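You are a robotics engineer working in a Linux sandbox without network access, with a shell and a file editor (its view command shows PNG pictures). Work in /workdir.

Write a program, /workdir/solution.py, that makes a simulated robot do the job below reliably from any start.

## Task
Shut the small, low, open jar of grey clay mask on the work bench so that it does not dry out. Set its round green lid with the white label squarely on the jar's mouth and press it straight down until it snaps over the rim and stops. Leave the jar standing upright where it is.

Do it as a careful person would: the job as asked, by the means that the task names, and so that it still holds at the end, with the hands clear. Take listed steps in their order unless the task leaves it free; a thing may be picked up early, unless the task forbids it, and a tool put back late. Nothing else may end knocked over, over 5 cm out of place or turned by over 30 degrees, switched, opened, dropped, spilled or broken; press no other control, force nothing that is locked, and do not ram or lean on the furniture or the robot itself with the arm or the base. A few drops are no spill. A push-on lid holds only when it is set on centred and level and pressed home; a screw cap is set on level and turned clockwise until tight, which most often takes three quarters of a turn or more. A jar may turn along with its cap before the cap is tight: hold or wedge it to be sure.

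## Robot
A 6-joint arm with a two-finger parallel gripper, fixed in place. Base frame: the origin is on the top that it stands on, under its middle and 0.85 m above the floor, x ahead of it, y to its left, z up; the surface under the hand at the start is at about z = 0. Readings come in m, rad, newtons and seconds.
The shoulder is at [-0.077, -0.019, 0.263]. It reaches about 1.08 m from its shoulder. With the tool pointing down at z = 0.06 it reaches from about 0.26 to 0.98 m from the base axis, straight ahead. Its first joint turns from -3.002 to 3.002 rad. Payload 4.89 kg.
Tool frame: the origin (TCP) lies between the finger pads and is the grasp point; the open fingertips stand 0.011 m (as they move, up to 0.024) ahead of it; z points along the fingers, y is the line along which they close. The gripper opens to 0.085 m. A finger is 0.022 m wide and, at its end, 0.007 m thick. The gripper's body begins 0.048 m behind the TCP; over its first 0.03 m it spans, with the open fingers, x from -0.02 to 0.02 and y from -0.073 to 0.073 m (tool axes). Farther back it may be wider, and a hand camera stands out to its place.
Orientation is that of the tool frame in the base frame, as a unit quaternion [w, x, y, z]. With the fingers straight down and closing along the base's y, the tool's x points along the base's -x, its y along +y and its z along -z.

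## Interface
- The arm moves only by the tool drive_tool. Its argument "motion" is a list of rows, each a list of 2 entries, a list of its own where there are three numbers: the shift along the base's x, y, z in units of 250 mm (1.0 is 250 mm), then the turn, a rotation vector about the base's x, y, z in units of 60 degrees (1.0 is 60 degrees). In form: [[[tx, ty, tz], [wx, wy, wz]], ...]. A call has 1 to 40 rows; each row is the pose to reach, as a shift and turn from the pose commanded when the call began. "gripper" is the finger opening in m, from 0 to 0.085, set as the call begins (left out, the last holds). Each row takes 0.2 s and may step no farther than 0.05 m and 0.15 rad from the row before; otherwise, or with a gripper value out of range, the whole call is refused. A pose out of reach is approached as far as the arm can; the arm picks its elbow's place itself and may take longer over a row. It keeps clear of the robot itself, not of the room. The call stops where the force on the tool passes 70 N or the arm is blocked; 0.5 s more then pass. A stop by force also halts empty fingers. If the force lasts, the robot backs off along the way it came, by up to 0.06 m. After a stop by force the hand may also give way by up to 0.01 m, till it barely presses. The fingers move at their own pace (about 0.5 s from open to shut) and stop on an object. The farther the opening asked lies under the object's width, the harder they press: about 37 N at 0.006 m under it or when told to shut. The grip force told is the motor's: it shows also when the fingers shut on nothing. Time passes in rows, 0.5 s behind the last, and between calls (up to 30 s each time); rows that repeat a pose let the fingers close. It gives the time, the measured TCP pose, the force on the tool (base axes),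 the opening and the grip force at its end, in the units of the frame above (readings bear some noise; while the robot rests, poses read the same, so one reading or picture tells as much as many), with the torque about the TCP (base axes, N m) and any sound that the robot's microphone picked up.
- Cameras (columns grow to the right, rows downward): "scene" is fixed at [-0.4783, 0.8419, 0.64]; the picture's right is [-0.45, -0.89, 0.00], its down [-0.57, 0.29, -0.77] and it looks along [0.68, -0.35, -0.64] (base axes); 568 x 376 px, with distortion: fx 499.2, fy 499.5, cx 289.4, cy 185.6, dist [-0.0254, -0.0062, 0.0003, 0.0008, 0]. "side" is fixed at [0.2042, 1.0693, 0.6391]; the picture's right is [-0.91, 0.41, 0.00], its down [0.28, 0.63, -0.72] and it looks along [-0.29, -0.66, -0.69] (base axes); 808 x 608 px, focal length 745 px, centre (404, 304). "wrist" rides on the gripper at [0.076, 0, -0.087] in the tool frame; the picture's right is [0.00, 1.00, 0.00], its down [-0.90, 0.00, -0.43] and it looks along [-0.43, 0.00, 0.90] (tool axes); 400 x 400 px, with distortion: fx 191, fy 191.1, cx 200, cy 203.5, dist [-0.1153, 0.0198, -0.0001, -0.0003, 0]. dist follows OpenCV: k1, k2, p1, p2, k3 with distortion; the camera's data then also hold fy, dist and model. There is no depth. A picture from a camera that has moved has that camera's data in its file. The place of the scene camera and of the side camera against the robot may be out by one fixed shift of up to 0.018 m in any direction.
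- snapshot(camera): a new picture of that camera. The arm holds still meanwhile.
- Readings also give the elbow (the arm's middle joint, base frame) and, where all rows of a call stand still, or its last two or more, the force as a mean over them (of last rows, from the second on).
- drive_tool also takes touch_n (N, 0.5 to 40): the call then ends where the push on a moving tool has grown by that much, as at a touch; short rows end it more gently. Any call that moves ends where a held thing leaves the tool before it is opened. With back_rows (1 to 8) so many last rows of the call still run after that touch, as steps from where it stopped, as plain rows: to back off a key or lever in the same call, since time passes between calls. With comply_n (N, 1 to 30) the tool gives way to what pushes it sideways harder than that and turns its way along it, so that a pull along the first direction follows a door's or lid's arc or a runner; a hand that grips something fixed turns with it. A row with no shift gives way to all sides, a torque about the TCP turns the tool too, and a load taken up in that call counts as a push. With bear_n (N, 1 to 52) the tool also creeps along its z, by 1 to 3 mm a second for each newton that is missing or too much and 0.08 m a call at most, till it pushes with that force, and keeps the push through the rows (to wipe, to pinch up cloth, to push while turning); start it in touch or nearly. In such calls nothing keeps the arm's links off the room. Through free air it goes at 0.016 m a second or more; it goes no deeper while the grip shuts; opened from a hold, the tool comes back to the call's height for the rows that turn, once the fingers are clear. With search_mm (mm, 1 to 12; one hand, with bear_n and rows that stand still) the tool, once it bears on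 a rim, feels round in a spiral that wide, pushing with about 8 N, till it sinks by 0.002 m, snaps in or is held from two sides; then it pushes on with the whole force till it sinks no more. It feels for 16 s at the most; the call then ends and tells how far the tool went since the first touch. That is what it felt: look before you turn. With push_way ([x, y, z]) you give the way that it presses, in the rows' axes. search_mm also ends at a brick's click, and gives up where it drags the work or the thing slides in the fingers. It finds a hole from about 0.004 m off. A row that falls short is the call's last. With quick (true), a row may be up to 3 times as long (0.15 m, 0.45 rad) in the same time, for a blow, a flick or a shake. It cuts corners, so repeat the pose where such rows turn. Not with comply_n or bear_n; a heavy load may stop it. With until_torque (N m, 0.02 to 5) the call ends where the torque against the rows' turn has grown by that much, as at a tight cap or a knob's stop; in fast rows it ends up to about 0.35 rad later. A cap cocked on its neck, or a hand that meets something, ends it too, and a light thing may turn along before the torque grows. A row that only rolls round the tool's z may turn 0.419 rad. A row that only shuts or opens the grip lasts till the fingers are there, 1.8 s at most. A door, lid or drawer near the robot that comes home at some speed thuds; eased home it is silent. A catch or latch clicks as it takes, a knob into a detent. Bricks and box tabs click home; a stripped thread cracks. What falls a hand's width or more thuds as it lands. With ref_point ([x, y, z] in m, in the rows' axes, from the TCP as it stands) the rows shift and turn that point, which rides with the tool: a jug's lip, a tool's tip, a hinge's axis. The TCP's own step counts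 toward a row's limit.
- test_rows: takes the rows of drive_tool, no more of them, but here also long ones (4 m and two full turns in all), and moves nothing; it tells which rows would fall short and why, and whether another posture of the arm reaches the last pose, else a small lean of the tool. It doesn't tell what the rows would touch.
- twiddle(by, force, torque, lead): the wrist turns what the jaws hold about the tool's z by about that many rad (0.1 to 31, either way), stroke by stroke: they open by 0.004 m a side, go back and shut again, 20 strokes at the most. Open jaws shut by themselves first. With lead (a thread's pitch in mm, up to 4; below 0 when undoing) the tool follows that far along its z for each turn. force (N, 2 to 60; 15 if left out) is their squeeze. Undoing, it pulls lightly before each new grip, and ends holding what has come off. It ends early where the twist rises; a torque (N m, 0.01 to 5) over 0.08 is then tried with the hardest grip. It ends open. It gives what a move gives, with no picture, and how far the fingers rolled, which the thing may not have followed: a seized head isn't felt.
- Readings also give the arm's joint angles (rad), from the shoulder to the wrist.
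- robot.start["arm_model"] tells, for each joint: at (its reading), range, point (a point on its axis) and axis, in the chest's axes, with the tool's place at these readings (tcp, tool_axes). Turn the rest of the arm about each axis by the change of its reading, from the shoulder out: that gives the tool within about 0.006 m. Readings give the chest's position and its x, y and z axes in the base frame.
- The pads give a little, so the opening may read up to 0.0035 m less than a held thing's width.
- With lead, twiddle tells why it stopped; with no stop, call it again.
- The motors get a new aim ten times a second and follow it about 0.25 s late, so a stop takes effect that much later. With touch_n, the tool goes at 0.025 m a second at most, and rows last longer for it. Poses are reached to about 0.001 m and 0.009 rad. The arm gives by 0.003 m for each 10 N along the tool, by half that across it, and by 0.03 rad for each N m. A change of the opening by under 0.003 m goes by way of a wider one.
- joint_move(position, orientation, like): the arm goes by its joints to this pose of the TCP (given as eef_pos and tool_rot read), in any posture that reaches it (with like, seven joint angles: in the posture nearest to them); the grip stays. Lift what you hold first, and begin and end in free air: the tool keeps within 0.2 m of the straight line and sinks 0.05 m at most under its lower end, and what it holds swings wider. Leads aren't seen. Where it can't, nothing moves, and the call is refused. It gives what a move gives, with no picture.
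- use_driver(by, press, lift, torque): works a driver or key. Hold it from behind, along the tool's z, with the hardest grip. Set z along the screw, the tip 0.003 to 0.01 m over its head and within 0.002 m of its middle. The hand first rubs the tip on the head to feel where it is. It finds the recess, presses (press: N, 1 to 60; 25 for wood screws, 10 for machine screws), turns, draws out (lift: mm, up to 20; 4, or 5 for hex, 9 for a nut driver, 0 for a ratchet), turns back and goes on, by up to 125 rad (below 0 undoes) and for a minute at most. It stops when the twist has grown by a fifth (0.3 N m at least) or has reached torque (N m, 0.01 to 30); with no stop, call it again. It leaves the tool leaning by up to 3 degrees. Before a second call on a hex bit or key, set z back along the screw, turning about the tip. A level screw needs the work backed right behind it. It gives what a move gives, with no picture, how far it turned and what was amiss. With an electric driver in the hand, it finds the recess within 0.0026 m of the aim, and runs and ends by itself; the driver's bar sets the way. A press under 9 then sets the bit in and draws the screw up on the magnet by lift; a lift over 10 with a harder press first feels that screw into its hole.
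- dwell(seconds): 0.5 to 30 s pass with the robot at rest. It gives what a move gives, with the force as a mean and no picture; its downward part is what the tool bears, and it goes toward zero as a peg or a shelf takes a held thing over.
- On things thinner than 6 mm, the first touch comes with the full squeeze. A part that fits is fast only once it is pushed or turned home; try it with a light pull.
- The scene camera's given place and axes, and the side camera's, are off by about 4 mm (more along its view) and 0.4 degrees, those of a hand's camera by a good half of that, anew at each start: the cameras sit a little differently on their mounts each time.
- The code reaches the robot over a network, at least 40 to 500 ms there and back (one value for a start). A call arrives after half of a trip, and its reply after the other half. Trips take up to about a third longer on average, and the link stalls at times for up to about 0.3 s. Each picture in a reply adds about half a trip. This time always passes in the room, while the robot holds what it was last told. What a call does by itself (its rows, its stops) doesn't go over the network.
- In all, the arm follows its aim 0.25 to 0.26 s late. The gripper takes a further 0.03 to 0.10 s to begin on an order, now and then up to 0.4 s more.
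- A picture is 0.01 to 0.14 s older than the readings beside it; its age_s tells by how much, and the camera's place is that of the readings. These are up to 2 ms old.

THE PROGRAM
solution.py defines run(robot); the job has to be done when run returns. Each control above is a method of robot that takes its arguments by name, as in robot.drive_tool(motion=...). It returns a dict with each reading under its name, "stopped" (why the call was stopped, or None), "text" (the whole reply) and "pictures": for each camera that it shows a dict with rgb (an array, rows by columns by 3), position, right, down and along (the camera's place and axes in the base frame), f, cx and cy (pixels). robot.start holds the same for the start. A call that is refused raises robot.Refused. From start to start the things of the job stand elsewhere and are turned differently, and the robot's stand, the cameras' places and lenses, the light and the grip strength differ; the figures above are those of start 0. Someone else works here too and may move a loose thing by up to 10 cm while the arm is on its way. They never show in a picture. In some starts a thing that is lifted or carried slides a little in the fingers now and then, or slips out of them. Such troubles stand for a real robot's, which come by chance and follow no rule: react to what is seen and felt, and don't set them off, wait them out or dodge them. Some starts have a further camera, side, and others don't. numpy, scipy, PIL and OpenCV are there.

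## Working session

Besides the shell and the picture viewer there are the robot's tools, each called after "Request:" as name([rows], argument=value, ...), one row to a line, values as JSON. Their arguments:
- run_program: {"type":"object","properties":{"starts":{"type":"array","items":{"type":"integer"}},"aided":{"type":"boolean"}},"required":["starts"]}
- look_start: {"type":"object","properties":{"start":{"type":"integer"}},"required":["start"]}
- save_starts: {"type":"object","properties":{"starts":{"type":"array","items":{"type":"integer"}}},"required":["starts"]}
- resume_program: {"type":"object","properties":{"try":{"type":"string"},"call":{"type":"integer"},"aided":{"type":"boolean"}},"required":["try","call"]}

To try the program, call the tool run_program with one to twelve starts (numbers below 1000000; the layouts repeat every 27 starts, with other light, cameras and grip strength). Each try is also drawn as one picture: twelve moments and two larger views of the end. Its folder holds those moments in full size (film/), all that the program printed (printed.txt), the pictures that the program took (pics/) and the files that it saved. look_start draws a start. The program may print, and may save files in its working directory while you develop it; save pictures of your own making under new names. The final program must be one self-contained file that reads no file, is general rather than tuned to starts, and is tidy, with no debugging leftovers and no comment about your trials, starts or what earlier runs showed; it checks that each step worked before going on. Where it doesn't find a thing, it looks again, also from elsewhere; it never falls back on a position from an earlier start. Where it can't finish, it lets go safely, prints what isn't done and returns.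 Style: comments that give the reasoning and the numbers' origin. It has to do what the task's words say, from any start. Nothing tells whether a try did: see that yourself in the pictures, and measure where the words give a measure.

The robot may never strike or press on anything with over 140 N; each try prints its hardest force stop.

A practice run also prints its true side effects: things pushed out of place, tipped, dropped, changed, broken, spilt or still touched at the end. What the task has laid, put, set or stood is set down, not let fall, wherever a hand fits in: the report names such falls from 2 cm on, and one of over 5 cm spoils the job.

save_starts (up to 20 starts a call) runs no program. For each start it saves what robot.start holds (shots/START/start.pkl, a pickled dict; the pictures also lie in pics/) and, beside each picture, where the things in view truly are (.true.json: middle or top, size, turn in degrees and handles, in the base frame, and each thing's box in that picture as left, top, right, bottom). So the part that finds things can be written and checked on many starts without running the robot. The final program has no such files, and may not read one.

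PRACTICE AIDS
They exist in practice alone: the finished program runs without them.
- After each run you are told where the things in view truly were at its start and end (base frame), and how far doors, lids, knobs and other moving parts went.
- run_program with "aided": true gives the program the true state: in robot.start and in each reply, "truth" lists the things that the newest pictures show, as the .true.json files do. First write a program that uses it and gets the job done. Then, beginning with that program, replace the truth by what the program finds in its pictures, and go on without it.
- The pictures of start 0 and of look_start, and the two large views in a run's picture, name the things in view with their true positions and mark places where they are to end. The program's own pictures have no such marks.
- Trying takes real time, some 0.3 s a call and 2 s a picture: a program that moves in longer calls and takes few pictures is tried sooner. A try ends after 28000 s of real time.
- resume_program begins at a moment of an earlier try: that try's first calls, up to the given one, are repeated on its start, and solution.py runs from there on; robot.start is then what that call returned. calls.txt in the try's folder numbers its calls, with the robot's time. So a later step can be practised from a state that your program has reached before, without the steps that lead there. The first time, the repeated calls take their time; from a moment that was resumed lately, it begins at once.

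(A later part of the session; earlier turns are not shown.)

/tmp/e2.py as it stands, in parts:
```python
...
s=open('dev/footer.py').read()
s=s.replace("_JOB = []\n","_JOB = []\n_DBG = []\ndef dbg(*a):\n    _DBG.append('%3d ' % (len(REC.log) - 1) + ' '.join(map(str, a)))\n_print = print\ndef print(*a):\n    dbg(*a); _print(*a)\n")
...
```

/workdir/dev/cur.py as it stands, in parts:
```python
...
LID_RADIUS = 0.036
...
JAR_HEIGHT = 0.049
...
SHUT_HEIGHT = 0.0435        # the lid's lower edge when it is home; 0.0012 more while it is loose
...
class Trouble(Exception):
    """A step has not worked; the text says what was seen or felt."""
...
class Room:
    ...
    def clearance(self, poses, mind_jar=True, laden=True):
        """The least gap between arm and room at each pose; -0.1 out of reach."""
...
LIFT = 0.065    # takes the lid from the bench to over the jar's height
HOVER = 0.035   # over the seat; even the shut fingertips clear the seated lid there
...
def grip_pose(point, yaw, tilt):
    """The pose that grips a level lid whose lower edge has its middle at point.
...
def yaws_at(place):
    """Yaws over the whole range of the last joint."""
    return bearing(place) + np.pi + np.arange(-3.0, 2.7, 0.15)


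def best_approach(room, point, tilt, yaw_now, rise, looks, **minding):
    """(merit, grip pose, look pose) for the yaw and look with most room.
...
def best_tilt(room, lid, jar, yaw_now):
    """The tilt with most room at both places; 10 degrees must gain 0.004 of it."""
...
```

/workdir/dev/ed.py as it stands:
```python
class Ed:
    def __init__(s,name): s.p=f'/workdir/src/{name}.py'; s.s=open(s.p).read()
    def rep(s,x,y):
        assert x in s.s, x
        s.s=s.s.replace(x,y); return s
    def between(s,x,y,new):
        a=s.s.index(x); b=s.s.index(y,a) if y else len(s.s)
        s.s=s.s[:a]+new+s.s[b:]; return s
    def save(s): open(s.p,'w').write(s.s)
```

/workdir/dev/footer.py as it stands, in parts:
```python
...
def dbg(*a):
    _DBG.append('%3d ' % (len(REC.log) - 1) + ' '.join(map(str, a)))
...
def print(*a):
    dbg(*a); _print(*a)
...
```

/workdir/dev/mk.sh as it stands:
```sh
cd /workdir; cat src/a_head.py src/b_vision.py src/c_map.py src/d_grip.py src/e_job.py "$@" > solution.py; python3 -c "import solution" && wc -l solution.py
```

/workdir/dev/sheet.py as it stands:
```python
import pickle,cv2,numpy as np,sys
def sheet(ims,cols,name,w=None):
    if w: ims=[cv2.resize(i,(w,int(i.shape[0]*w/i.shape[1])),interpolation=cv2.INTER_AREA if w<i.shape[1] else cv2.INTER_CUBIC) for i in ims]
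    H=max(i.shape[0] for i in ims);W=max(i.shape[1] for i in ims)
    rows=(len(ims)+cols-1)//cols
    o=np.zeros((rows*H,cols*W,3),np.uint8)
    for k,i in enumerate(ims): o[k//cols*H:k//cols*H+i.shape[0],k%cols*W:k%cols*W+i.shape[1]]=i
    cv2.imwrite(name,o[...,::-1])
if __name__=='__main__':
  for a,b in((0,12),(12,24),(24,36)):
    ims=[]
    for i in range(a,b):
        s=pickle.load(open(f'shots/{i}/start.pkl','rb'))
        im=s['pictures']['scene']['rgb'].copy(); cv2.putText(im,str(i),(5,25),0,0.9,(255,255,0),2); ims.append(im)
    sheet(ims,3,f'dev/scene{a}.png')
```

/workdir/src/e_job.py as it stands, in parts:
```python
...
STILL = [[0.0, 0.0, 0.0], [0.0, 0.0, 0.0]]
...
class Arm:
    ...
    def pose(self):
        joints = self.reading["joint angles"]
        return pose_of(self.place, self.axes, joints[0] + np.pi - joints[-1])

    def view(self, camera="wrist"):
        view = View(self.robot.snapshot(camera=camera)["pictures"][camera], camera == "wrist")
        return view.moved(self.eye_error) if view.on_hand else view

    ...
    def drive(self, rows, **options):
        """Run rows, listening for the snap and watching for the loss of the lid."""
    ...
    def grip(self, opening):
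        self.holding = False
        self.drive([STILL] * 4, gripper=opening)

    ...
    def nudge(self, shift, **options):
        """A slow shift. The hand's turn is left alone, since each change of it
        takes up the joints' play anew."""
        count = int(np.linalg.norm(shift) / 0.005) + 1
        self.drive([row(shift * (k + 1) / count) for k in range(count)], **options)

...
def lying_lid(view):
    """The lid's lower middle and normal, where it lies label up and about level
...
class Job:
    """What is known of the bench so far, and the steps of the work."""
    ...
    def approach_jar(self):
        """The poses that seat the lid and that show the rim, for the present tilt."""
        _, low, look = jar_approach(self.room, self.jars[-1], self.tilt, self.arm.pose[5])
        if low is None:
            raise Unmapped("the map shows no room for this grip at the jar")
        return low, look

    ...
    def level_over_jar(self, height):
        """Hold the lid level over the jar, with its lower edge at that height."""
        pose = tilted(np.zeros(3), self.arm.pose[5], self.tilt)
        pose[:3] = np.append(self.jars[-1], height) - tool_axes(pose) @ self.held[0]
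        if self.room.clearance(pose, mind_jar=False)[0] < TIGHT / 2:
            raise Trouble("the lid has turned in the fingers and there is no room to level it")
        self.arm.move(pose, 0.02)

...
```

Request:
run_program(starts=[8110,6004,7003,3007], aided=true)

```text
start 8110: the program ran to its end; ended at 158 s after 83 calls; force stops 0; side effects: none; picture: runs/037_start8110/film.png
truly, at the start (base frame, m): clay mask jar middle [0.379, 0.522, 0.025], turned 78.0 degrees; lid middle [0.02, 0.77, 0.005], turned -90.0 degrees; spray nozzle middle [0.24, 0.702, 0.27], turned to 90.0 degrees (shut 0.0, open 90.0)
truly, at the end (base frame, m): clay mask jar middle [0.38, 0.523, 0.025], turned 78.0 degrees; lid middle [0.38, 0.523, 0.048], turned -90.0 degrees; open refill pouch middle [0.25, 0.52, 0.126], turned 82.0 degrees; plastic tumbler middle [0.47, 0.47, 0.046], turned -90.0 degrees; measuring jug middle [0.29, 0.33, 0.073], turned -120.0 degrees; vial cap middle [0.557, 0.65, 0.054], turned -90.0 degrees; oil vial middle [0.557, 0.65, 0.029], turned -90.0 degrees; trigger middle [0.24, 0.717, 0.238], turned to -0.0 degrees (shut 0.0, open 19.0); spray nozzle middle [0.24, 0.702, 0.27], turned to 90.0 degrees (shut 0.0, open 90.0); spray bottle middle [0.24, 0.75, 0.119], turned -90.0 degrees; spray head middle [0.24, 0.75, 0.149], turned -90.0 degrees; funnel middle [0.4, 0.87, 0.063], turned -90.0 degrees; middle bench drawer middle [0.071, 0.58, -0.138], slid to 0.0 (shut 0.0, open 0.34)
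truly, parts that move: spray nozzle turns from 0 (shut) to 90 (open) degrees: 90 at the start, 90 to 90 on the way, 90 at the end; trigger turns from 0 (shut) to 19 (open) degrees: -0 at the start, -0 to -0 on the way, -0 at the end; shower gel bottle flip lid turns from 0 (shut) to 150 (open) degrees: -0 at the start, -0 to -0 on the way, -0 at the end; junior shampoo bottle flip lid turns from 0 (shut) to 150 (open) degrees: -0 at the start, -0 to -0 on the way, -0 at the end; middle bench drawer slides from 0 (shut) to 340 (open) mm: 0 at the start, 0 to 0 on the way, 0 at the end; left bench drawer slides from 0 (shut) to 340 (open) mm: 0 at the start, 0 to 0 on the way, 0 at the end
The jar is shut.

start 6004: the program ran to its end; ended at 137 s after 84 calls; force stops 0; side effects: none; picture: runs/037_start6004/film.png
truly, at the start (base frame, m): clay mask jar middle [0.379, 0.522, 0.025], turned 78.0 degrees; spray nozzle middle [0.24, 0.702, 0.27], turned to 90.0 degrees (shut 0.0, open 90.0); trigger middle [0.24, 0.716, 0.238], turned to -0.0 degrees (shut 0.0, open 19.0); spray head middle [0.24, 0.749, 0.149], turned -90.0 degrees; open refill pouch middle [0.25, 0.52, 0.126], turned 82.0 degrees; spray bottle middle [0.24, 0.75, 0.119], turned -90.0 degrees; measuring jug middle [0.29, 0.33, 0.073], turned -120.0 degrees; lid middle [0.02, 0.77, 0.005], turned -90.0 degrees
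truly, at the end (base frame, m): clay mask jar middle [0.381, 0.523, 0.025], turned 78.0 degrees; lid middle [0.381, 0.523, 0.048], turned -91.0 degrees; open refill pouch middle [0.25, 0.52, 0.126], turned 82.0 degrees; plastic tumbler middle [0.47, 0.47, 0.046], turned -90.0 degrees; measuring jug middle [0.29, 0.33, 0.073], turned -120.0 degrees; vial cap middle [0.557, 0.65, 0.054], turned -90.0 degrees; oil vial middle [0.557, 0.65, 0.029], turned -90.0 degrees; trigger middle [0.24, 0.716, 0.238], turned to -0.0 degrees (shut 0.0, open 19.0); spray nozzle middle [0.24, 0.702, 0.27], turned to 90.0 degrees (shut 0.0, open 90.0); spray bottle middle [0.24, 0.75, 0.119], turned -90.0 degrees; spray head middle [0.24, 0.749, 0.149], turned -90.0 degrees; funnel middle [0.4, 0.87, 0.063], turned -90.0 degrees
truly, parts that move: spray nozzle turns from 0 (shut) to 90 (open) degrees: 90 at the start, 90 to 90 on the way, 90 at the end; trigger turns from 0 (shut) to 19 (open) degrees: -0 at the start, -0 to -0 on the way, -0 at the end; shower gel bottle flip lid turns from 0 (shut) to 150 (open) degrees: -0 at the start, -0 to -0 on the way, -0 at the end; junior shampoo bottle flip lid turns from 0 (shut) to 150 (open) degrees: -0 at the start, -0 to -0 on the way, -0 at the end
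The jar is shut.

start 7003: the program ran to its end; ended at 515 s after 312 calls; force stops 0; side effects: cream jar was pushed out of place; picture: runs/037_start7003/film.png
truly, at the start (base frame, m): clay mask jar middle [0.379, 0.522, 0.025], turned 78.0 degrees; open refill pouch middle [0.25, 0.52, 0.126], turned 82.0 degrees; spray nozzle middle [0.24, 0.702, 0.27], turned to 90.0 degrees (shut 0.0, open 90.0); trigger middle [0.24, 0.716, 0.238], turned to -0.0 degrees (shut 0.0, open 19.0); spray head middle [0.24, 0.749, 0.149], turned -90.0 degrees; lid middle [0.02, 0.77, 0.005], turned -90.0 degrees; measuring jug middle [0.29, 0.33, 0.073], turned -120.0 degrees; spray bottle middle [0.24, 0.75, 0.119], turned -90.0 degrees; middle bench drawer middle [0.072, 0.58, -0.138], slid to 0.0 (shut 0.0, open 0.34)
truly, at the end (base frame, m): clay mask jar middle [0.404, 0.512, 0.025], turned 128.0 degrees; spray nozzle middle [0.24, 0.702, 0.27], turned to 90.0 degrees (shut 0.0, open 90.0); trigger middle [0.24, 0.716, 0.238], turned to -0.0 degrees (shut 0.0, open 19.0); spray head middle [0.24, 0.749, 0.149], turned -90.0 degrees; open refill pouch middle [0.25, 0.52, 0.126], turned 82.0 degrees; spray bottle middle [0.24, 0.75, 0.119], turned -90.0 degrees; measuring jug middle [0.29, 0.33, 0.073], turned -120.0 degrees; shower gel bottle middle [0.52, 0.66, 0.58], turned -98.0 degrees; plastic tumbler middle [0.47, 0.47, 0.046], turned -90.0 degrees; lid middle [0.452, 0.567, 0.005], turned -26.0 degrees
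truly, parts that move: spray nozzle turns from 0 (shut) to 90 (open) degrees: 90 at the start, 90 to 90 on the way, 90 at the end; trigger turns from 0 (shut) to 19 (open) degrees: -0 at the start, -0 to -0 on the way, -0 at the end; middle bench drawer slides from 0 (shut) to 340 (open) mm: 0 at the start, 0 to 0 on the way, 0 at the end; shower gel bottle flip lid turns from 0 (shut) to 150 (open) degrees: -0 at the start, -0 to -0 on the way, -0 at the end; junior shampoo bottle flip lid turns from 0 (shut) to 150 (open) degrees: -0 at the start, -0 to -0 on the way, -0 at the end
Trouble: the lid has slipped out of the fingers.
Trouble: the lid has slipped out of the fingers.
Trouble: the fingers did not close on the lid's edge.
Trouble: the map shows no room for the hand where the lid has fallen.
Trouble: the map shows no room for the hand at the lid or at the jar.
Trouble: the map shows no room for the hand at the lid or at the jar.
Trouble: the map shows no room for the hand at the lid or at the jar.
Trouble: the map shows no room for the hand at the lid or at the jar.
Not done: the lid is not pressed home on the jar.

start 3007: the program ran to its end; ended at 143 s after 85 calls; force stops 0; side effects: none; picture: runs/037_start3007/film.png
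truly, at the start (base frame, m): clay mask jar middle [0.379, 0.522, 0.025], turned 78.0 degrees; measuring jug middle [0.29, 0.33, 0.073], turned -120.0 degrees; washing up bowl middle [0.4, 0.0, 0.075], turned -90.0 degrees; bottle brush middle [0.175, 0.0, 0.032], turned -88.0 degrees; open refill pouch middle [0.25, 0.52, 0.126], turned 82.0 degrees; plastic tumbler middle [0.47, 0.47, 0.046], turned -90.0 degrees
truly, at the end (base frame, m): clay mask jar middle [0.381, 0.523, 0.025], turned 78.0 degrees; lid middle [0.381, 0.523, 0.048], turned -99.0 degrees; open refill pouch middle [0.25, 0.52, 0.126], turned 82.0 degrees; plastic tumbler middle [0.47, 0.47, 0.046], turned -90.0 degrees; measuring jug middle [0.29, 0.33, 0.073], turned -120.0 degrees; vial cap middle [0.557, 0.65, 0.054], turned -90.0 degrees; oil vial middle [0.557, 0.65, 0.029], turned -90.0 degrees; trigger middle [0.24, 0.716, 0.238], turned to -0.0 degrees (shut 0.0, open 19.0); spray nozzle middle [0.24, 0.702, 0.27], turned to 90.0 degrees (shut 0.0, open 90.0); spray bottle middle [0.24, 0.75, 0.119], turned -90.0 degrees; spray head middle [0.24, 0.749, 0.149], turned -90.0 degrees; funnel middle [0.4, 0.87, 0.063], turned -90.0 degrees; middle bench drawer middle [0.072, 0.58, -0.138], slid to 0.0 (shut 0.0, open 0.34)
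truly, parts that move: spray nozzle turns from 0 (shut) to 90 (open) degrees: 90 at the start, 90 to 90 on the way, 90 at the end; trigger turns from 0 (shut) to 19 (open) degrees: -0 at the start, -0 to -0 on the way, -0 at the end; shower gel bottle flip lid turns from 0 (shut) to 150 (open) degrees: -0 at the start, -0 to -0 on the way, -0 at the end; junior shampoo bottle flip lid turns from 0 (shut) to 150 (open) degrees: -0 at the start, -0 to -0 on the way, -0 at the end; middle bench drawer slides from 0 (shut) to 340 (open) mm: 0 at the start, 0 to 0 on the way, 0 at the end
The jar is shut.
```

```bash
cd /workdir && cp dev/final_v2.py solution.py; grep -h -E "overhead|rim r" runs/037_*/dbg.txt | head -20; echo; cat runs/037_start7003/dbg.txt | cut -c1-150 | head -90; cat dev/trace.py
```

```text
 46   overhead [0.378 0.539] 5 [[0.378, 0.539], [0.381, 0.522]]
 66   rim r 31.8 n 112
 45   overhead [0.386 0.5  ] 5 [[0.386, 0.5], [0.382, 0.522]]
 64   rim r 31.6 n 104
 45   overhead [0.385 0.508] 5 [[0.385, 0.508], [0.38, 0.523]]
 80   rim r 31.8 n 118
169   overhead [0.421 0.54 ] 5 [[0.421, 0.54], [0.404, 0.514]]
216   overhead [0.41  0.498] 5 [[0.41, 0.498], [0.405, 0.513]]
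263   overhead [0.41  0.498] 5 [[0.41, 0.498], [0.405, 0.513]]
310   overhead [0.411 0.499] 5 [[0.411, 0.499], [0.404, 0.513]]
 45   overhead [0.385 0.523] 5 [[0.385, 0.523], [0.378, 0.524]]
 64   rim r 31.7 n 112

 30   mount [-0.3  0.8 -2.7]
 34   leg [0.23 0.51 0.35 0.   0.   6.24] 0.066
 37   leg [0.26 0.54 0.38 0.   0.   6.24] 0.04
 39   leg [0.26 0.48 0.35 0.   0.   6.24] 0.04
 41   leg [0.2  0.48 0.38 0.   0.   6.24] 0.044
 43   leg [0.2  0.54 0.35 0.   0.   6.24] 0.073
 45   overhead [0.385 0.508] 5 [[0.385, 0.508], [0.38, 0.523]]
 45   tilt -10.0 [ 0.022  0.77   0.018  0.133 -0.113  4.011]
 45   leg [ 0.01  0.76  0.12  0.13 -0.11  4.01] 0.057
 56   bench 0.0002 lid z 0.0000 0.0717
 56   held [ 1.6 -0.4 17.7] [-0.6  0. ]
 57   leg [ 0.15  0.66  0.32 -0.02 -0.21  5.17] 0.036
 58    # 58 None stopped in row 10: the held thing left the tool; the commanded pose is now the measured one
 58 Trouble: the lid has slipped out of the fingers.
 61   tilt 0.0 [0.041 0.751 0.016 0.    0.    4.888]
 61   leg [0.04 0.75 0.12 0.   0.   4.89] 0.078
 72   bench 0.0001 lid z -0.0003 0.0716
 72   held [-1.5 -0.4 16.2] [ 0.1 -0.5]
 73   leg [ 0.13  0.65  0.25 -0.03 -0.21  5.48] 0.054
 74   leg [ 0.2   0.61  0.31 -0.07 -0.27  5.59] 0.032
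 75   leg [ 0.3   0.62  0.3  -0.05 -0.31  5.91] 0.035
 76   leg [ 0.36  0.62  0.21 -0.01 -0.4   6.  ] 0.034
 77   leg [ 0.4   0.6   0.12  0.   -0.12  5.19] 0.034
 78   leg [0.37 0.59 0.09 0.   0.   4.91] 0.022
 80   held [-1.5 -0.6 16.8] [-0.2 -0.6]
 80   rim r 31.8 n 118
 82    # 82 None stopped in row 3: the held thing left the tool; the commanded pose is now the measured one
 82 Trouble: the lid has slipped out of the fingers.
 86   tilt 10.0 [ 0.421  0.541  0.065 -0.107 -0.138  5.623]
 86   leg [ 0.38  0.54  0.11  0.   -0.02  5.03] 0.015
 87   leg [ 0.39  0.55  0.12 -0.04 -0.14  5.43] 0.031
 88   leg [ 0.41  0.55  0.12 -0.11 -0.14  5.62] 0.021
 99   top 0.0547 [1.1, -0.9, 27.3] False
103   lid [-0.   0.1 46.9]
106 Trouble: the fingers did not close on the lid's edge.
112   leg [ 0.43  0.59  0.11 -0.44 -0.29  5.3 ] 0.016
115   leg [ 0.42  0.58  0.15 -0.22 -0.27  2.45] 0.02
119   disc 2 [0.4526 0.5658 0.005 ] [ 0.09 -0.05  0.99] [0.4  0.74 0.88]
119 Trouble: the map shows no room for the hand where the lid has fallen.
121   leg [ 0.41  0.6   0.14 -0.17 -0.34  2.4 ] 0.022
122   leg [ 0.39  0.82  0.18  0.08 -0.38  1.79] 0.034
123   leg [ 0.3   0.89  0.2   0.11 -0.32  1.79] 0.032
124   leg [ 0.07  0.82  0.26  0.08 -0.27  2.61] 0.034
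125   leg [-0.09  0.73  0.38  0.03 -0.2   3.3 ] 0.129
154   mount [ 0.3 -0.8  1.1]
158   leg [0.23 0.49 0.35 0.   0.   6.52] 0.059
161   leg [0.26 0.52 0.38 0.   0.   6.52] 0.039
163   leg [0.26 0.46 0.35 0.   0.   6.52] 0.035
165   leg [0.2  0.46 0.38 0.   0.   6.52] 0.045
167   leg [0.2  0.52 0.35 0.   0.   6.52] 0.073
169   overhead [0.421 0.54 ] 5 [[0.421, 0.54], [0.404, 0.514]]
169 Trouble: the map shows no room for the hand at the lid or at the jar.
171   leg [-0.17  0.72  0.38  0.05 -0.19  3.4 ] 0.073
201   mount [-0.6 -0.5  1.1]
205   leg [0.24 0.48 0.35 0.   0.   5.9 ] 0.065
208   leg [0.27 0.51 0.38 0.   0.   5.9 ] 0.041
210   leg [0.27 0.45 0.35 0.   0.   5.9 ] 0.038
212   leg [0.21 0.45 0.38 0.   0.   5.9 ] 0.057
214   leg [0.21 0.51 0.35 0.   0.   5.9 ] 0.071
216   overhead [0.41  0.498] 5 [[0.41, 0.498], [0.405, 0.513]]
216 Trouble: the map shows no room for the hand at the lid or at the jar.
218   leg [-0.02  0.75  0.38  0.01 -0.2   3.2 ] 0.069
248   mount [ 0.3  0.8 -1.3]
252   leg [0.24 0.48 0.35 0.   0.   5.9 ] 0.064
255   leg [0.27 0.51 0.38 0.   0.   5.9 ] 0.038
257   leg [0.27 0.45 0.35 0.   0.   5.9 ] 0.035
259   leg [0.21 0.45 0.38 0.   0.   5.9 ] 0.044
261   leg [0.21 0.51 0.35 0.   0.   5.9 ] 0.072
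263   overhead [0.41  0.498] 5 [[0.41, 0.498], [0.405, 0.513]]
263 Trouble: the map shows no room for the hand at the lid or at the jar.
265   leg [-0.09  0.73  0.38  0.03 -0.2   3.3 ] 0.063
295   mount [ 0.3 -0.5  0.3]
299   leg [0.22 0.52 0.35 0.   0.   6.2 ] 0.068
302   leg [0.25 0.55 0.38 0.   0.   6.2 ] 0.047
304   leg [0.25 0.49 0.35 0.   0.   6.2 ] 0.044
306   leg [0.19 0.49 0.38 0.   0.   6.2 ] 0.06
308   leg [0.19 0.55 0.35 0.   0.   6.2 ] 0.081
310   overhead [0.411 0.499] 5 [[0.411, 0.499], [0.404, 0.513]]
310 Trouble: the map shows no room for the hand at the lid or at the jar.
312 Not done: the lid is not pressed home on the jar.
import sys,pickle,numpy as np
from scipy.spatial.transform import Rotation
np.set_printoptions(precision=1,suppress=True,linewidth=170)
L=pickle.load(open(sys.argv[1]+'/log.pkl','rb')); a,b=int(sys.argv[2]),int(sys.argv[3])
for i,r in enumerate(L):
    if 'eef_pos' in r: last=r
    if not a<=i<=b: continue
    T={t['name']:t for t in r.get('truth',[])}
    s=f"{i} {r.get('call','')[:4]} {'/'.join(r.get('stack',[''])[-3:])[-34:]:34s}"
    if 'eef_pos' in r: s+=f" t={r['time']:.0f} {np.array(r['eef_pos'])*1000} F{np.array(r['contact_force'])} o={r['opening']*1000:.1f} {r['finger_force']}"
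    if 'lid' in T and r.get('call')=='snapshot':
        R=Rotation.from_quat(np.roll(last['tool_rot'],-1))
        s+=f" lid {np.array(T['lid']['centre'])*1000} intool {R.inv().apply(np.array(T['lid']['centre'])-last['eef_pos'])*1000} tilt {T['lid']['tilt']}"
        if 'clay mask jar' in T: s+=f" jar {np.array(T['clay mask jar']['centre'])*1000}"
    print(s, r.get('heard',''))
```

View /workdir/runs/037_start7003/film.png

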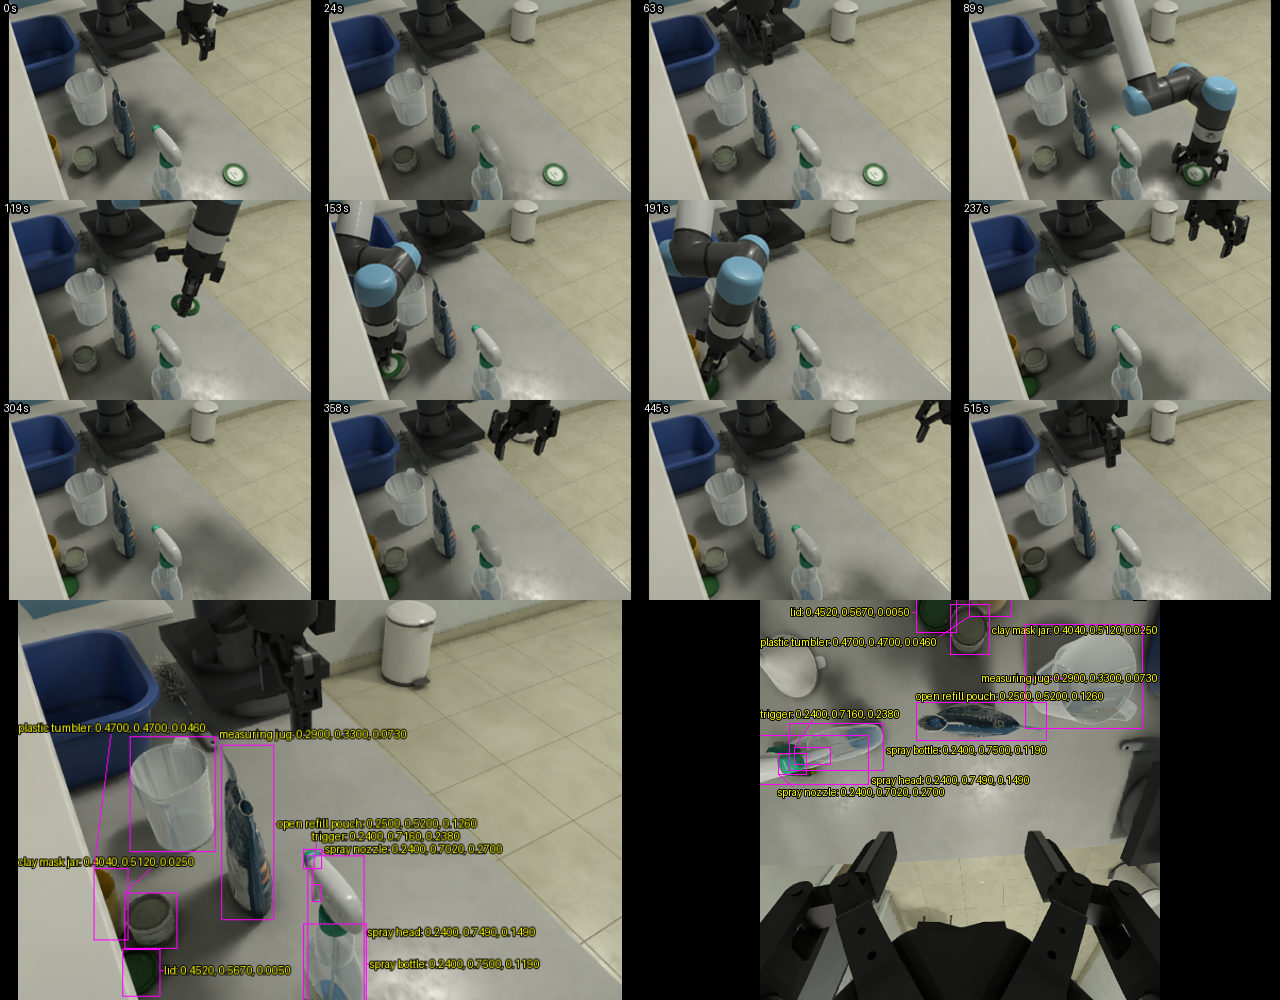

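```bash
cd /workdir && python3 dev/trace.py runs/037_start7003 55 60 | cut -c1-260; python3 dev/trace.py runs/037_start7003 78 112 | cut -c1-260; python3 dev/pp.py runs/037_start7003 80 85 90 92 94 103; cat dev/pp.py
```

```text
55 driv close_on/grip/drive                t=92 [ 18.9 769.5  17.9] F[-0.3  0.3 -0.4] o=71.7 22.7 
56 snap attempt/pick_up/view               lid [ 20. 770.   5.] intool [ 1.2 -0.5 12.9] tilt 0 jar [379. 522.  25.] 
57 driv move/follow/drive                  t=94 [ 18.8 769.1  82. ] F[-0.7  0.6 -0.6] o=71.7 22.7 
58 driv move/follow/drive                  t=98 [ 75.4 720.9 182.8] F[ 0.3  0.1 -0.2] o=0.0 18.0 
59 driv let_go/grip/drive                  t=99 [ 74.6 720.7 181.1] F[-0.9 -0.4 -0.9] o=85.1 0.0 
60 driv move/follow/drive                  t=100 [ 74.6 720.7 181.1] F[-0.5  0.4  0.5] o=85.1 0.0 
78 driv move/follow/drive                  t=128 [394.8 598.4 119.4] F[-0.6  0.2 -0.3] o=70.4 20.7 
79 driv move/follow/drive                  t=130 [367.5 585.7  94.2] F[0.1 0.  0. ] o=70.4 20.6 
80 snap set_on/go_to_jar/view              lid [367. 587.  82.] intool [-1.4  0.2 12.2] tilt 0 jar [379. 522.  25.] 
81 driv move/follow/drive                  t=132 [378.7 520.2  95.4] F[0.1 0.5 0.1] o=70.4 19.7 
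82 driv move/follow/drive                  t=134 [380.4 519.9  82.7] F[-2.9 -2.5 14.8] o=21.4 21.5 
83 driv let_go/grip/drive                  t=136 [380.3 519.7  82.6] F[ 0.2  0.  -0.8] o=85.2 0.1 
84 driv move/follow/drive                  t=137 [379.9 519.1  89.3] F[-0.7  0.2 -0.3] o=85.2 0.0 
85 driv move/follow/drive                  t=138 [380.5 519.7  94.8] F[-0.7 -0.3 -0.3] o=85.2 0.0 
86 snap spots_lid/see_lid/view             lid [421. 541.  51.] intool [-13.2 -43.5  44.1] tilt 13 jar [405. 536.  25.] 
87 driv move/follow/drive                  t=143 [379.6 543.1 105.3] F[ 0.4 -0.7  0.6] o=85.2 0.1 
88 driv move/follow/drive                  t=145 [388.2 553.2 118.2] F[ 0.6  0.2 -0.2] o=85.2 0.1 
89 driv move/follow/drive                  t=146 [412.9 546.  125.6] F[-0.4  0.5  0.8] o=85.2 0.1 
90 snap go_to_lid/see_lid/view             lid [421. 541.  51.] intool [-3.2 -0.8 75.1] tilt 13 jar [405. 536.  25.] 
91 driv move/follow/drive                  t=147 [421.7 540.5 130.1] F[-0.8 -0.1  0.3] o=85.2 0.1 
92 snap go_to_lid/see_lid/view             lid [421. 541.  51.] intool [-14.9  -0.2  77.7] tilt 13 jar [405. 536.  25.] 
93 driv move/follow/drive                  t=149 [418.9 541.5  85.3] F[-0.1  0.3  0. ] o=85.2 0.0 
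94 snap go_to_lid/see_lid/view             lid [421. 541.  51.] intool [-4.1 -0.8 34.1] tilt 13 jar [405. 536.  25.] 
95 snap press_home/see_lid/view            lid [421. 541.  51.] intool [-4.1 -0.8 34.1] tilt 13 jar [405. 536.  25.] 
96 driv press_home/grip/drive              t=151 [419.  541.4  85.4] F[0.9 0.1 0.4] o=0.2 18.7 
97 driv press_home/nudge/drive             t=152 [425.8 537.3  85.5] F[-0.3 -0.2  0.3] o=0.2 18.7 
98 driv feel_down/nudge/drive              t=153 [425.7 537.5  82.2] F[-0.2 -0.4  0.3] o=0.2 18.8 
99 driv press_home/push_down/drive         t=156 [428.1 538.9  80.4] F[ 1.1 -0.9 27.3] o=0.2 12.9 
100 driv move/follow/drive                  t=157 [425.8 537.2  86.7] F[ 0.2 -0.9  0.4] o=0.2 18.6 
101 driv move/follow/drive                  t=158 [428.4 539.1 100.8] F[-0.1  0.   0.2] o=0.2 18.5 
102 driv press_home/grip/drive              t=160 [428.4 539.  100.7] F[-0.2  0.1  0.7] o=85.2 0.0 
103 snap press_home/see_lid/view            lid [422. 541.  51.] intool [-14.9   2.8  47.8] tilt 14 jar [403. 534.  25.] 
104 driv close_on/nudge/drive               t=161 [421.2 540.8 100.5] F[ 0.3 -0.1 -0.4] o=85.2 0.0 
105 driv close_on/nudge/drive               t=163 [420.1 540.6  64.2] F[-0.8  0.6  0.3] o=85.2 0.0 
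106 driv close_on/grip/drive                t=165 [419.9 540.9  64.5] F[ 0.1 -0.5  0.5] o=9.4 22.8 
107 driv let_go/grip/drive                  t=167 [419.9 540.9  64.4] F[-0.1 -0.9 -0.5] o=85.2 0.1 
108 driv move/follow/drive                  t=169 [420.9 540.9  95.9] F[ 0.1 -0.6  0.3] o=85.2 0.1 
109 snap spots_lid/see_lid/view             lid [452. 567.   5.] intool [ -7.8 -39.   91.3] tilt 180 jar [404. 512.  25.] 
110 snap look_again/views/view              lid [452. 567.   5.] intool [ -7.8 -39.   91.3] tilt 180 jar [404. 512.  25.] 
111 snap look_again/views/view              lid [452. 567.   5.] intool [ -7.8 -39.   91.3] tilt 180 jar [404. 512.  25.] 
112 snap look_again/views/view              lid [452. 567.   5.] intool [ -7.8 -39.   91.3] tilt 180 jar [404. 512.  25.] 
import sys,cv2,numpy as np
sys.path.insert(0,'dev')
from sheet import sheet
d=sys.argv[1]
ims=[]
for n in sys.argv[2:]:
    im=cv2.imread(f'{d}/pics/{int(n):03d}_wrist.png')[...,::-1].copy()
    cv2.putText(im,n,(5,25),0,0.9,(255,255,0),2); ims.append(im)
sheet(ims,3,'dev/c.png',w=500)[ WARN:0@0.008] global loadsave.cpp:275 findDecoder imread_('runs/037_start7003/pics/080_wrist.png'): can't open/read file: check file path/integrity
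Traceback (most recent call last):
  File "/workdir/dev/pp.py", line 7, in <module>
    im=cv2.imread(f'{d}/pics/{int(n):03d}_wrist.png')[...,::-1].copy()
       ~~~~~~~~~~~~~~~~~~~~~~~~~~~~~~~~~~~~~~~~~~~~~~^^^^^^^^^^
TypeError: 'NoneType' object is not subscriptable
```

```bash
cd /workdir && python3 - <<'E'
import sys; sys.path.insert(0,'dev')
from ed import Ed
g=Ed('d_grip')
g.rep('''def best_approach(room, point, tilt, yaw_now, rise, looks, **minding):''','''def best_approach(room, point, tilt, yaws, yaw_now, rise, looks, **minding):''')
g.rep('''    for yaw in yaws_at(point):
        low = grip_pose(point, yaw, tilt)
        for rank''','''    for yaw in yaws:
        low = grip_pose(point, yaw, tilt)
        for rank''')
g.between('def lid_approach','def jar_approach','''def fits_slope(yaw, slope):
    """Whether fingers at that yaw catch both edges of a lid whose normal has this level
    part. At 4 degrees across them, the lower pad misses a quarter of the lid's height."""
    return abs(slope[0] * np.sin(yaw) - slope[1] * np.cos(yaw)) < np.sin(np.radians(4))


def lid_approach(room, lid, tilt, yaw_now, slope=(0.0, 0.0)):
    """The lid is looked at from along the tool's axis."""
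    looks = [(up, up * np.tan(tilt)) for up in (0.10, 0.06)]
    yaws = [yaw for yaw in yaws_at(lid) if fits_slope(yaw, slope)]
    return best_approach(room, lid, tilt, yaws, yaw_now, LIFT, looks,
                         mind_jar=lid[2] == 0, laden=False)


''')
g.rep('''    return best_approach(room, np.append(jar, SHUT_HEIGHT), tilt, yaw_now, HOVER, looks,
                         mind_jar=False)''','''    return best_approach(room, np.append(jar, SHUT_HEIGHT), tilt, yaws_at(jar), yaw_now, HOVER,
                         looks, mind_jar=False)''')
g.rep('def best_tilt(room, lid, jar, yaw_now):','def best_tilt(room, lid, slope, jar, yaw_now):')
g.rep('min(lid_approach(room, lid, tilt, yaw_now)[0],','min(lid_approach(room, lid, tilt, yaw_now, slope)[0],')
g.save()
e=Ed('e_job')
e.rep('''OPEN = 0.085
''','''OPEN = 0.085
# The fingers press hardest from 0.006 under a thing's width on. Told to shut all the
# way, they would sweep a lid that has slipped out, and the jar under it, aside.
ON_LID = 2 * LID_RADIUS - 0.010
EMPTY = 2 * LID_RADIUS - 0.005  # the pads give by 0.0035 at most; narrower, they hold no lid
''')
e.rep('''        # The pads give by up to 0.0035; twice that means that nothing is between them.
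        if self.holding and self.reading["opening"] < 2 * LID_RADIUS - 0.008:''','''        if self.holding and self.reading["opening"] < EMPTY:''')
e.rep('''        arm.grip(0.0)
        if not -0.005 < arm.reading["opening"] - 2 * LID_RADIUS < 0.002:''','''        arm.grip(ON_LID)
        dbg("  grip", arm.reading["opening"], arm.reading["finger_force"])
        if not EMPTY < arm.reading["opening"] < 2 * LID_RADIUS + 0.002:''')
e.rep('''        self.jars = []      # where the jar's axis was seen
''','''        self.slope = np.zeros(2)    # its normal's level part, while it is hooked on the rim
        self.jars = []      # where the jar's axis was seen
''')
e.rep('''        middle, _ = lying_lid(self.arm.view())
        on_jar = middle[2] > JAR_HEIGHT / 2
        self.lids.append(middle * [1, 1, on_jar])
''','''        middle, normal = lying_lid(self.arm.view())
        on_jar = middle[2] > JAR_HEIGHT / 2
        self.lids.append(middle * [1, 1, on_jar])
        # Off the jar's axis, a lid hooks on the rim and leans by 10 degrees or more.
        self.slope = normal[:2] * (on_jar and normal[2] < np.cos(np.radians(7)))
        dbg("  see", (middle * 1000).round(1), np.degrees(normal[:2]).round(1))
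''')
e.rep('''            self.tilt = best_tilt(self.room, lid, self.jars[-1], arm.pose[5])
            _, low, look = lid_approach(self.room, lid, self.tilt, self.approach_jar()[0][5])
''','''            self.tilt = best_tilt(self.room, lid, self.slope, self.jars[-1], arm.pose[5])
            yaw = self.approach_jar()[0][5]
            _, low, look = lid_approach(self.room, lid, self.tilt, yaw, self.slope)
''')
e.rep('''                if np.linalg.norm(self.lids[-1] - lid) > 0.015:
                    break
''','''                moved = np.linalg.norm(self.lids[-1] - lid) > 0.015
                if moved or not fits_slope(low[5], 0.7 * self.slope):
                    break
''')
e.rep('''        # On the rim its lower edge would be at the jar's full height.
        if abs(middle[2] - SHUT_HEIGHT) > 0.004:
            return False
''','''        # On the rim it would lean, or its lower edge would be at the jar's full height.
        if self.slope.any() or abs(middle[2] - SHUT_HEIGHT) > 0.004:
            return False
''')
e.save()
E
cat > dev/hook.py <<'E'
_go = Job.go_to_jar
_N = [0]
def _go2(s):
    rng = np.random.default_rng(int(abs(REC.start['eef_pos'][0]) * 1e4) + int(REC.start['pictures']['wrist']['rgb'].mean()))
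    if _N[0] >= 1: return _go(s)
    _N[0] += 1
    _go(s)
    s.level_over_jar(SHUT_HEIGHT + HOVER)
    a = rng.uniform(0, 2 * np.pi); d = rng.uniform(0.004, 0.018)
    for _ in range(20):
        shift = np.array([d * np.cos(a), d * np.sin(a), -0.02])
        if s.room.clearance(s.arm.pose + np.r_[shift, 0, 0, 0], mind_jar=False)[0] > 0.006: break
        a += 0.7
    s.arm.nudge(shift)
    s.arm.holding = False
    s.arm.drive([STILL] * 5, gripper=0.085)
    r = REC.snapshot(camera='wrist')
    t = [t for t in r['truth'] if t['name'] == 'lid' and t['centre'][2] < 0.3]
    print('DROP %.3f' % d, [(np.round(np.array(x['centre']) - [*s.jars[-1], 0], 3), x['tilt']) for x in t])
    raise Trouble('dropped')
Job.go_to_jar = _go2
E
sh dev/mk.sh dev/footer.py dev/hook.py
```

```text
1485 solution.py
```

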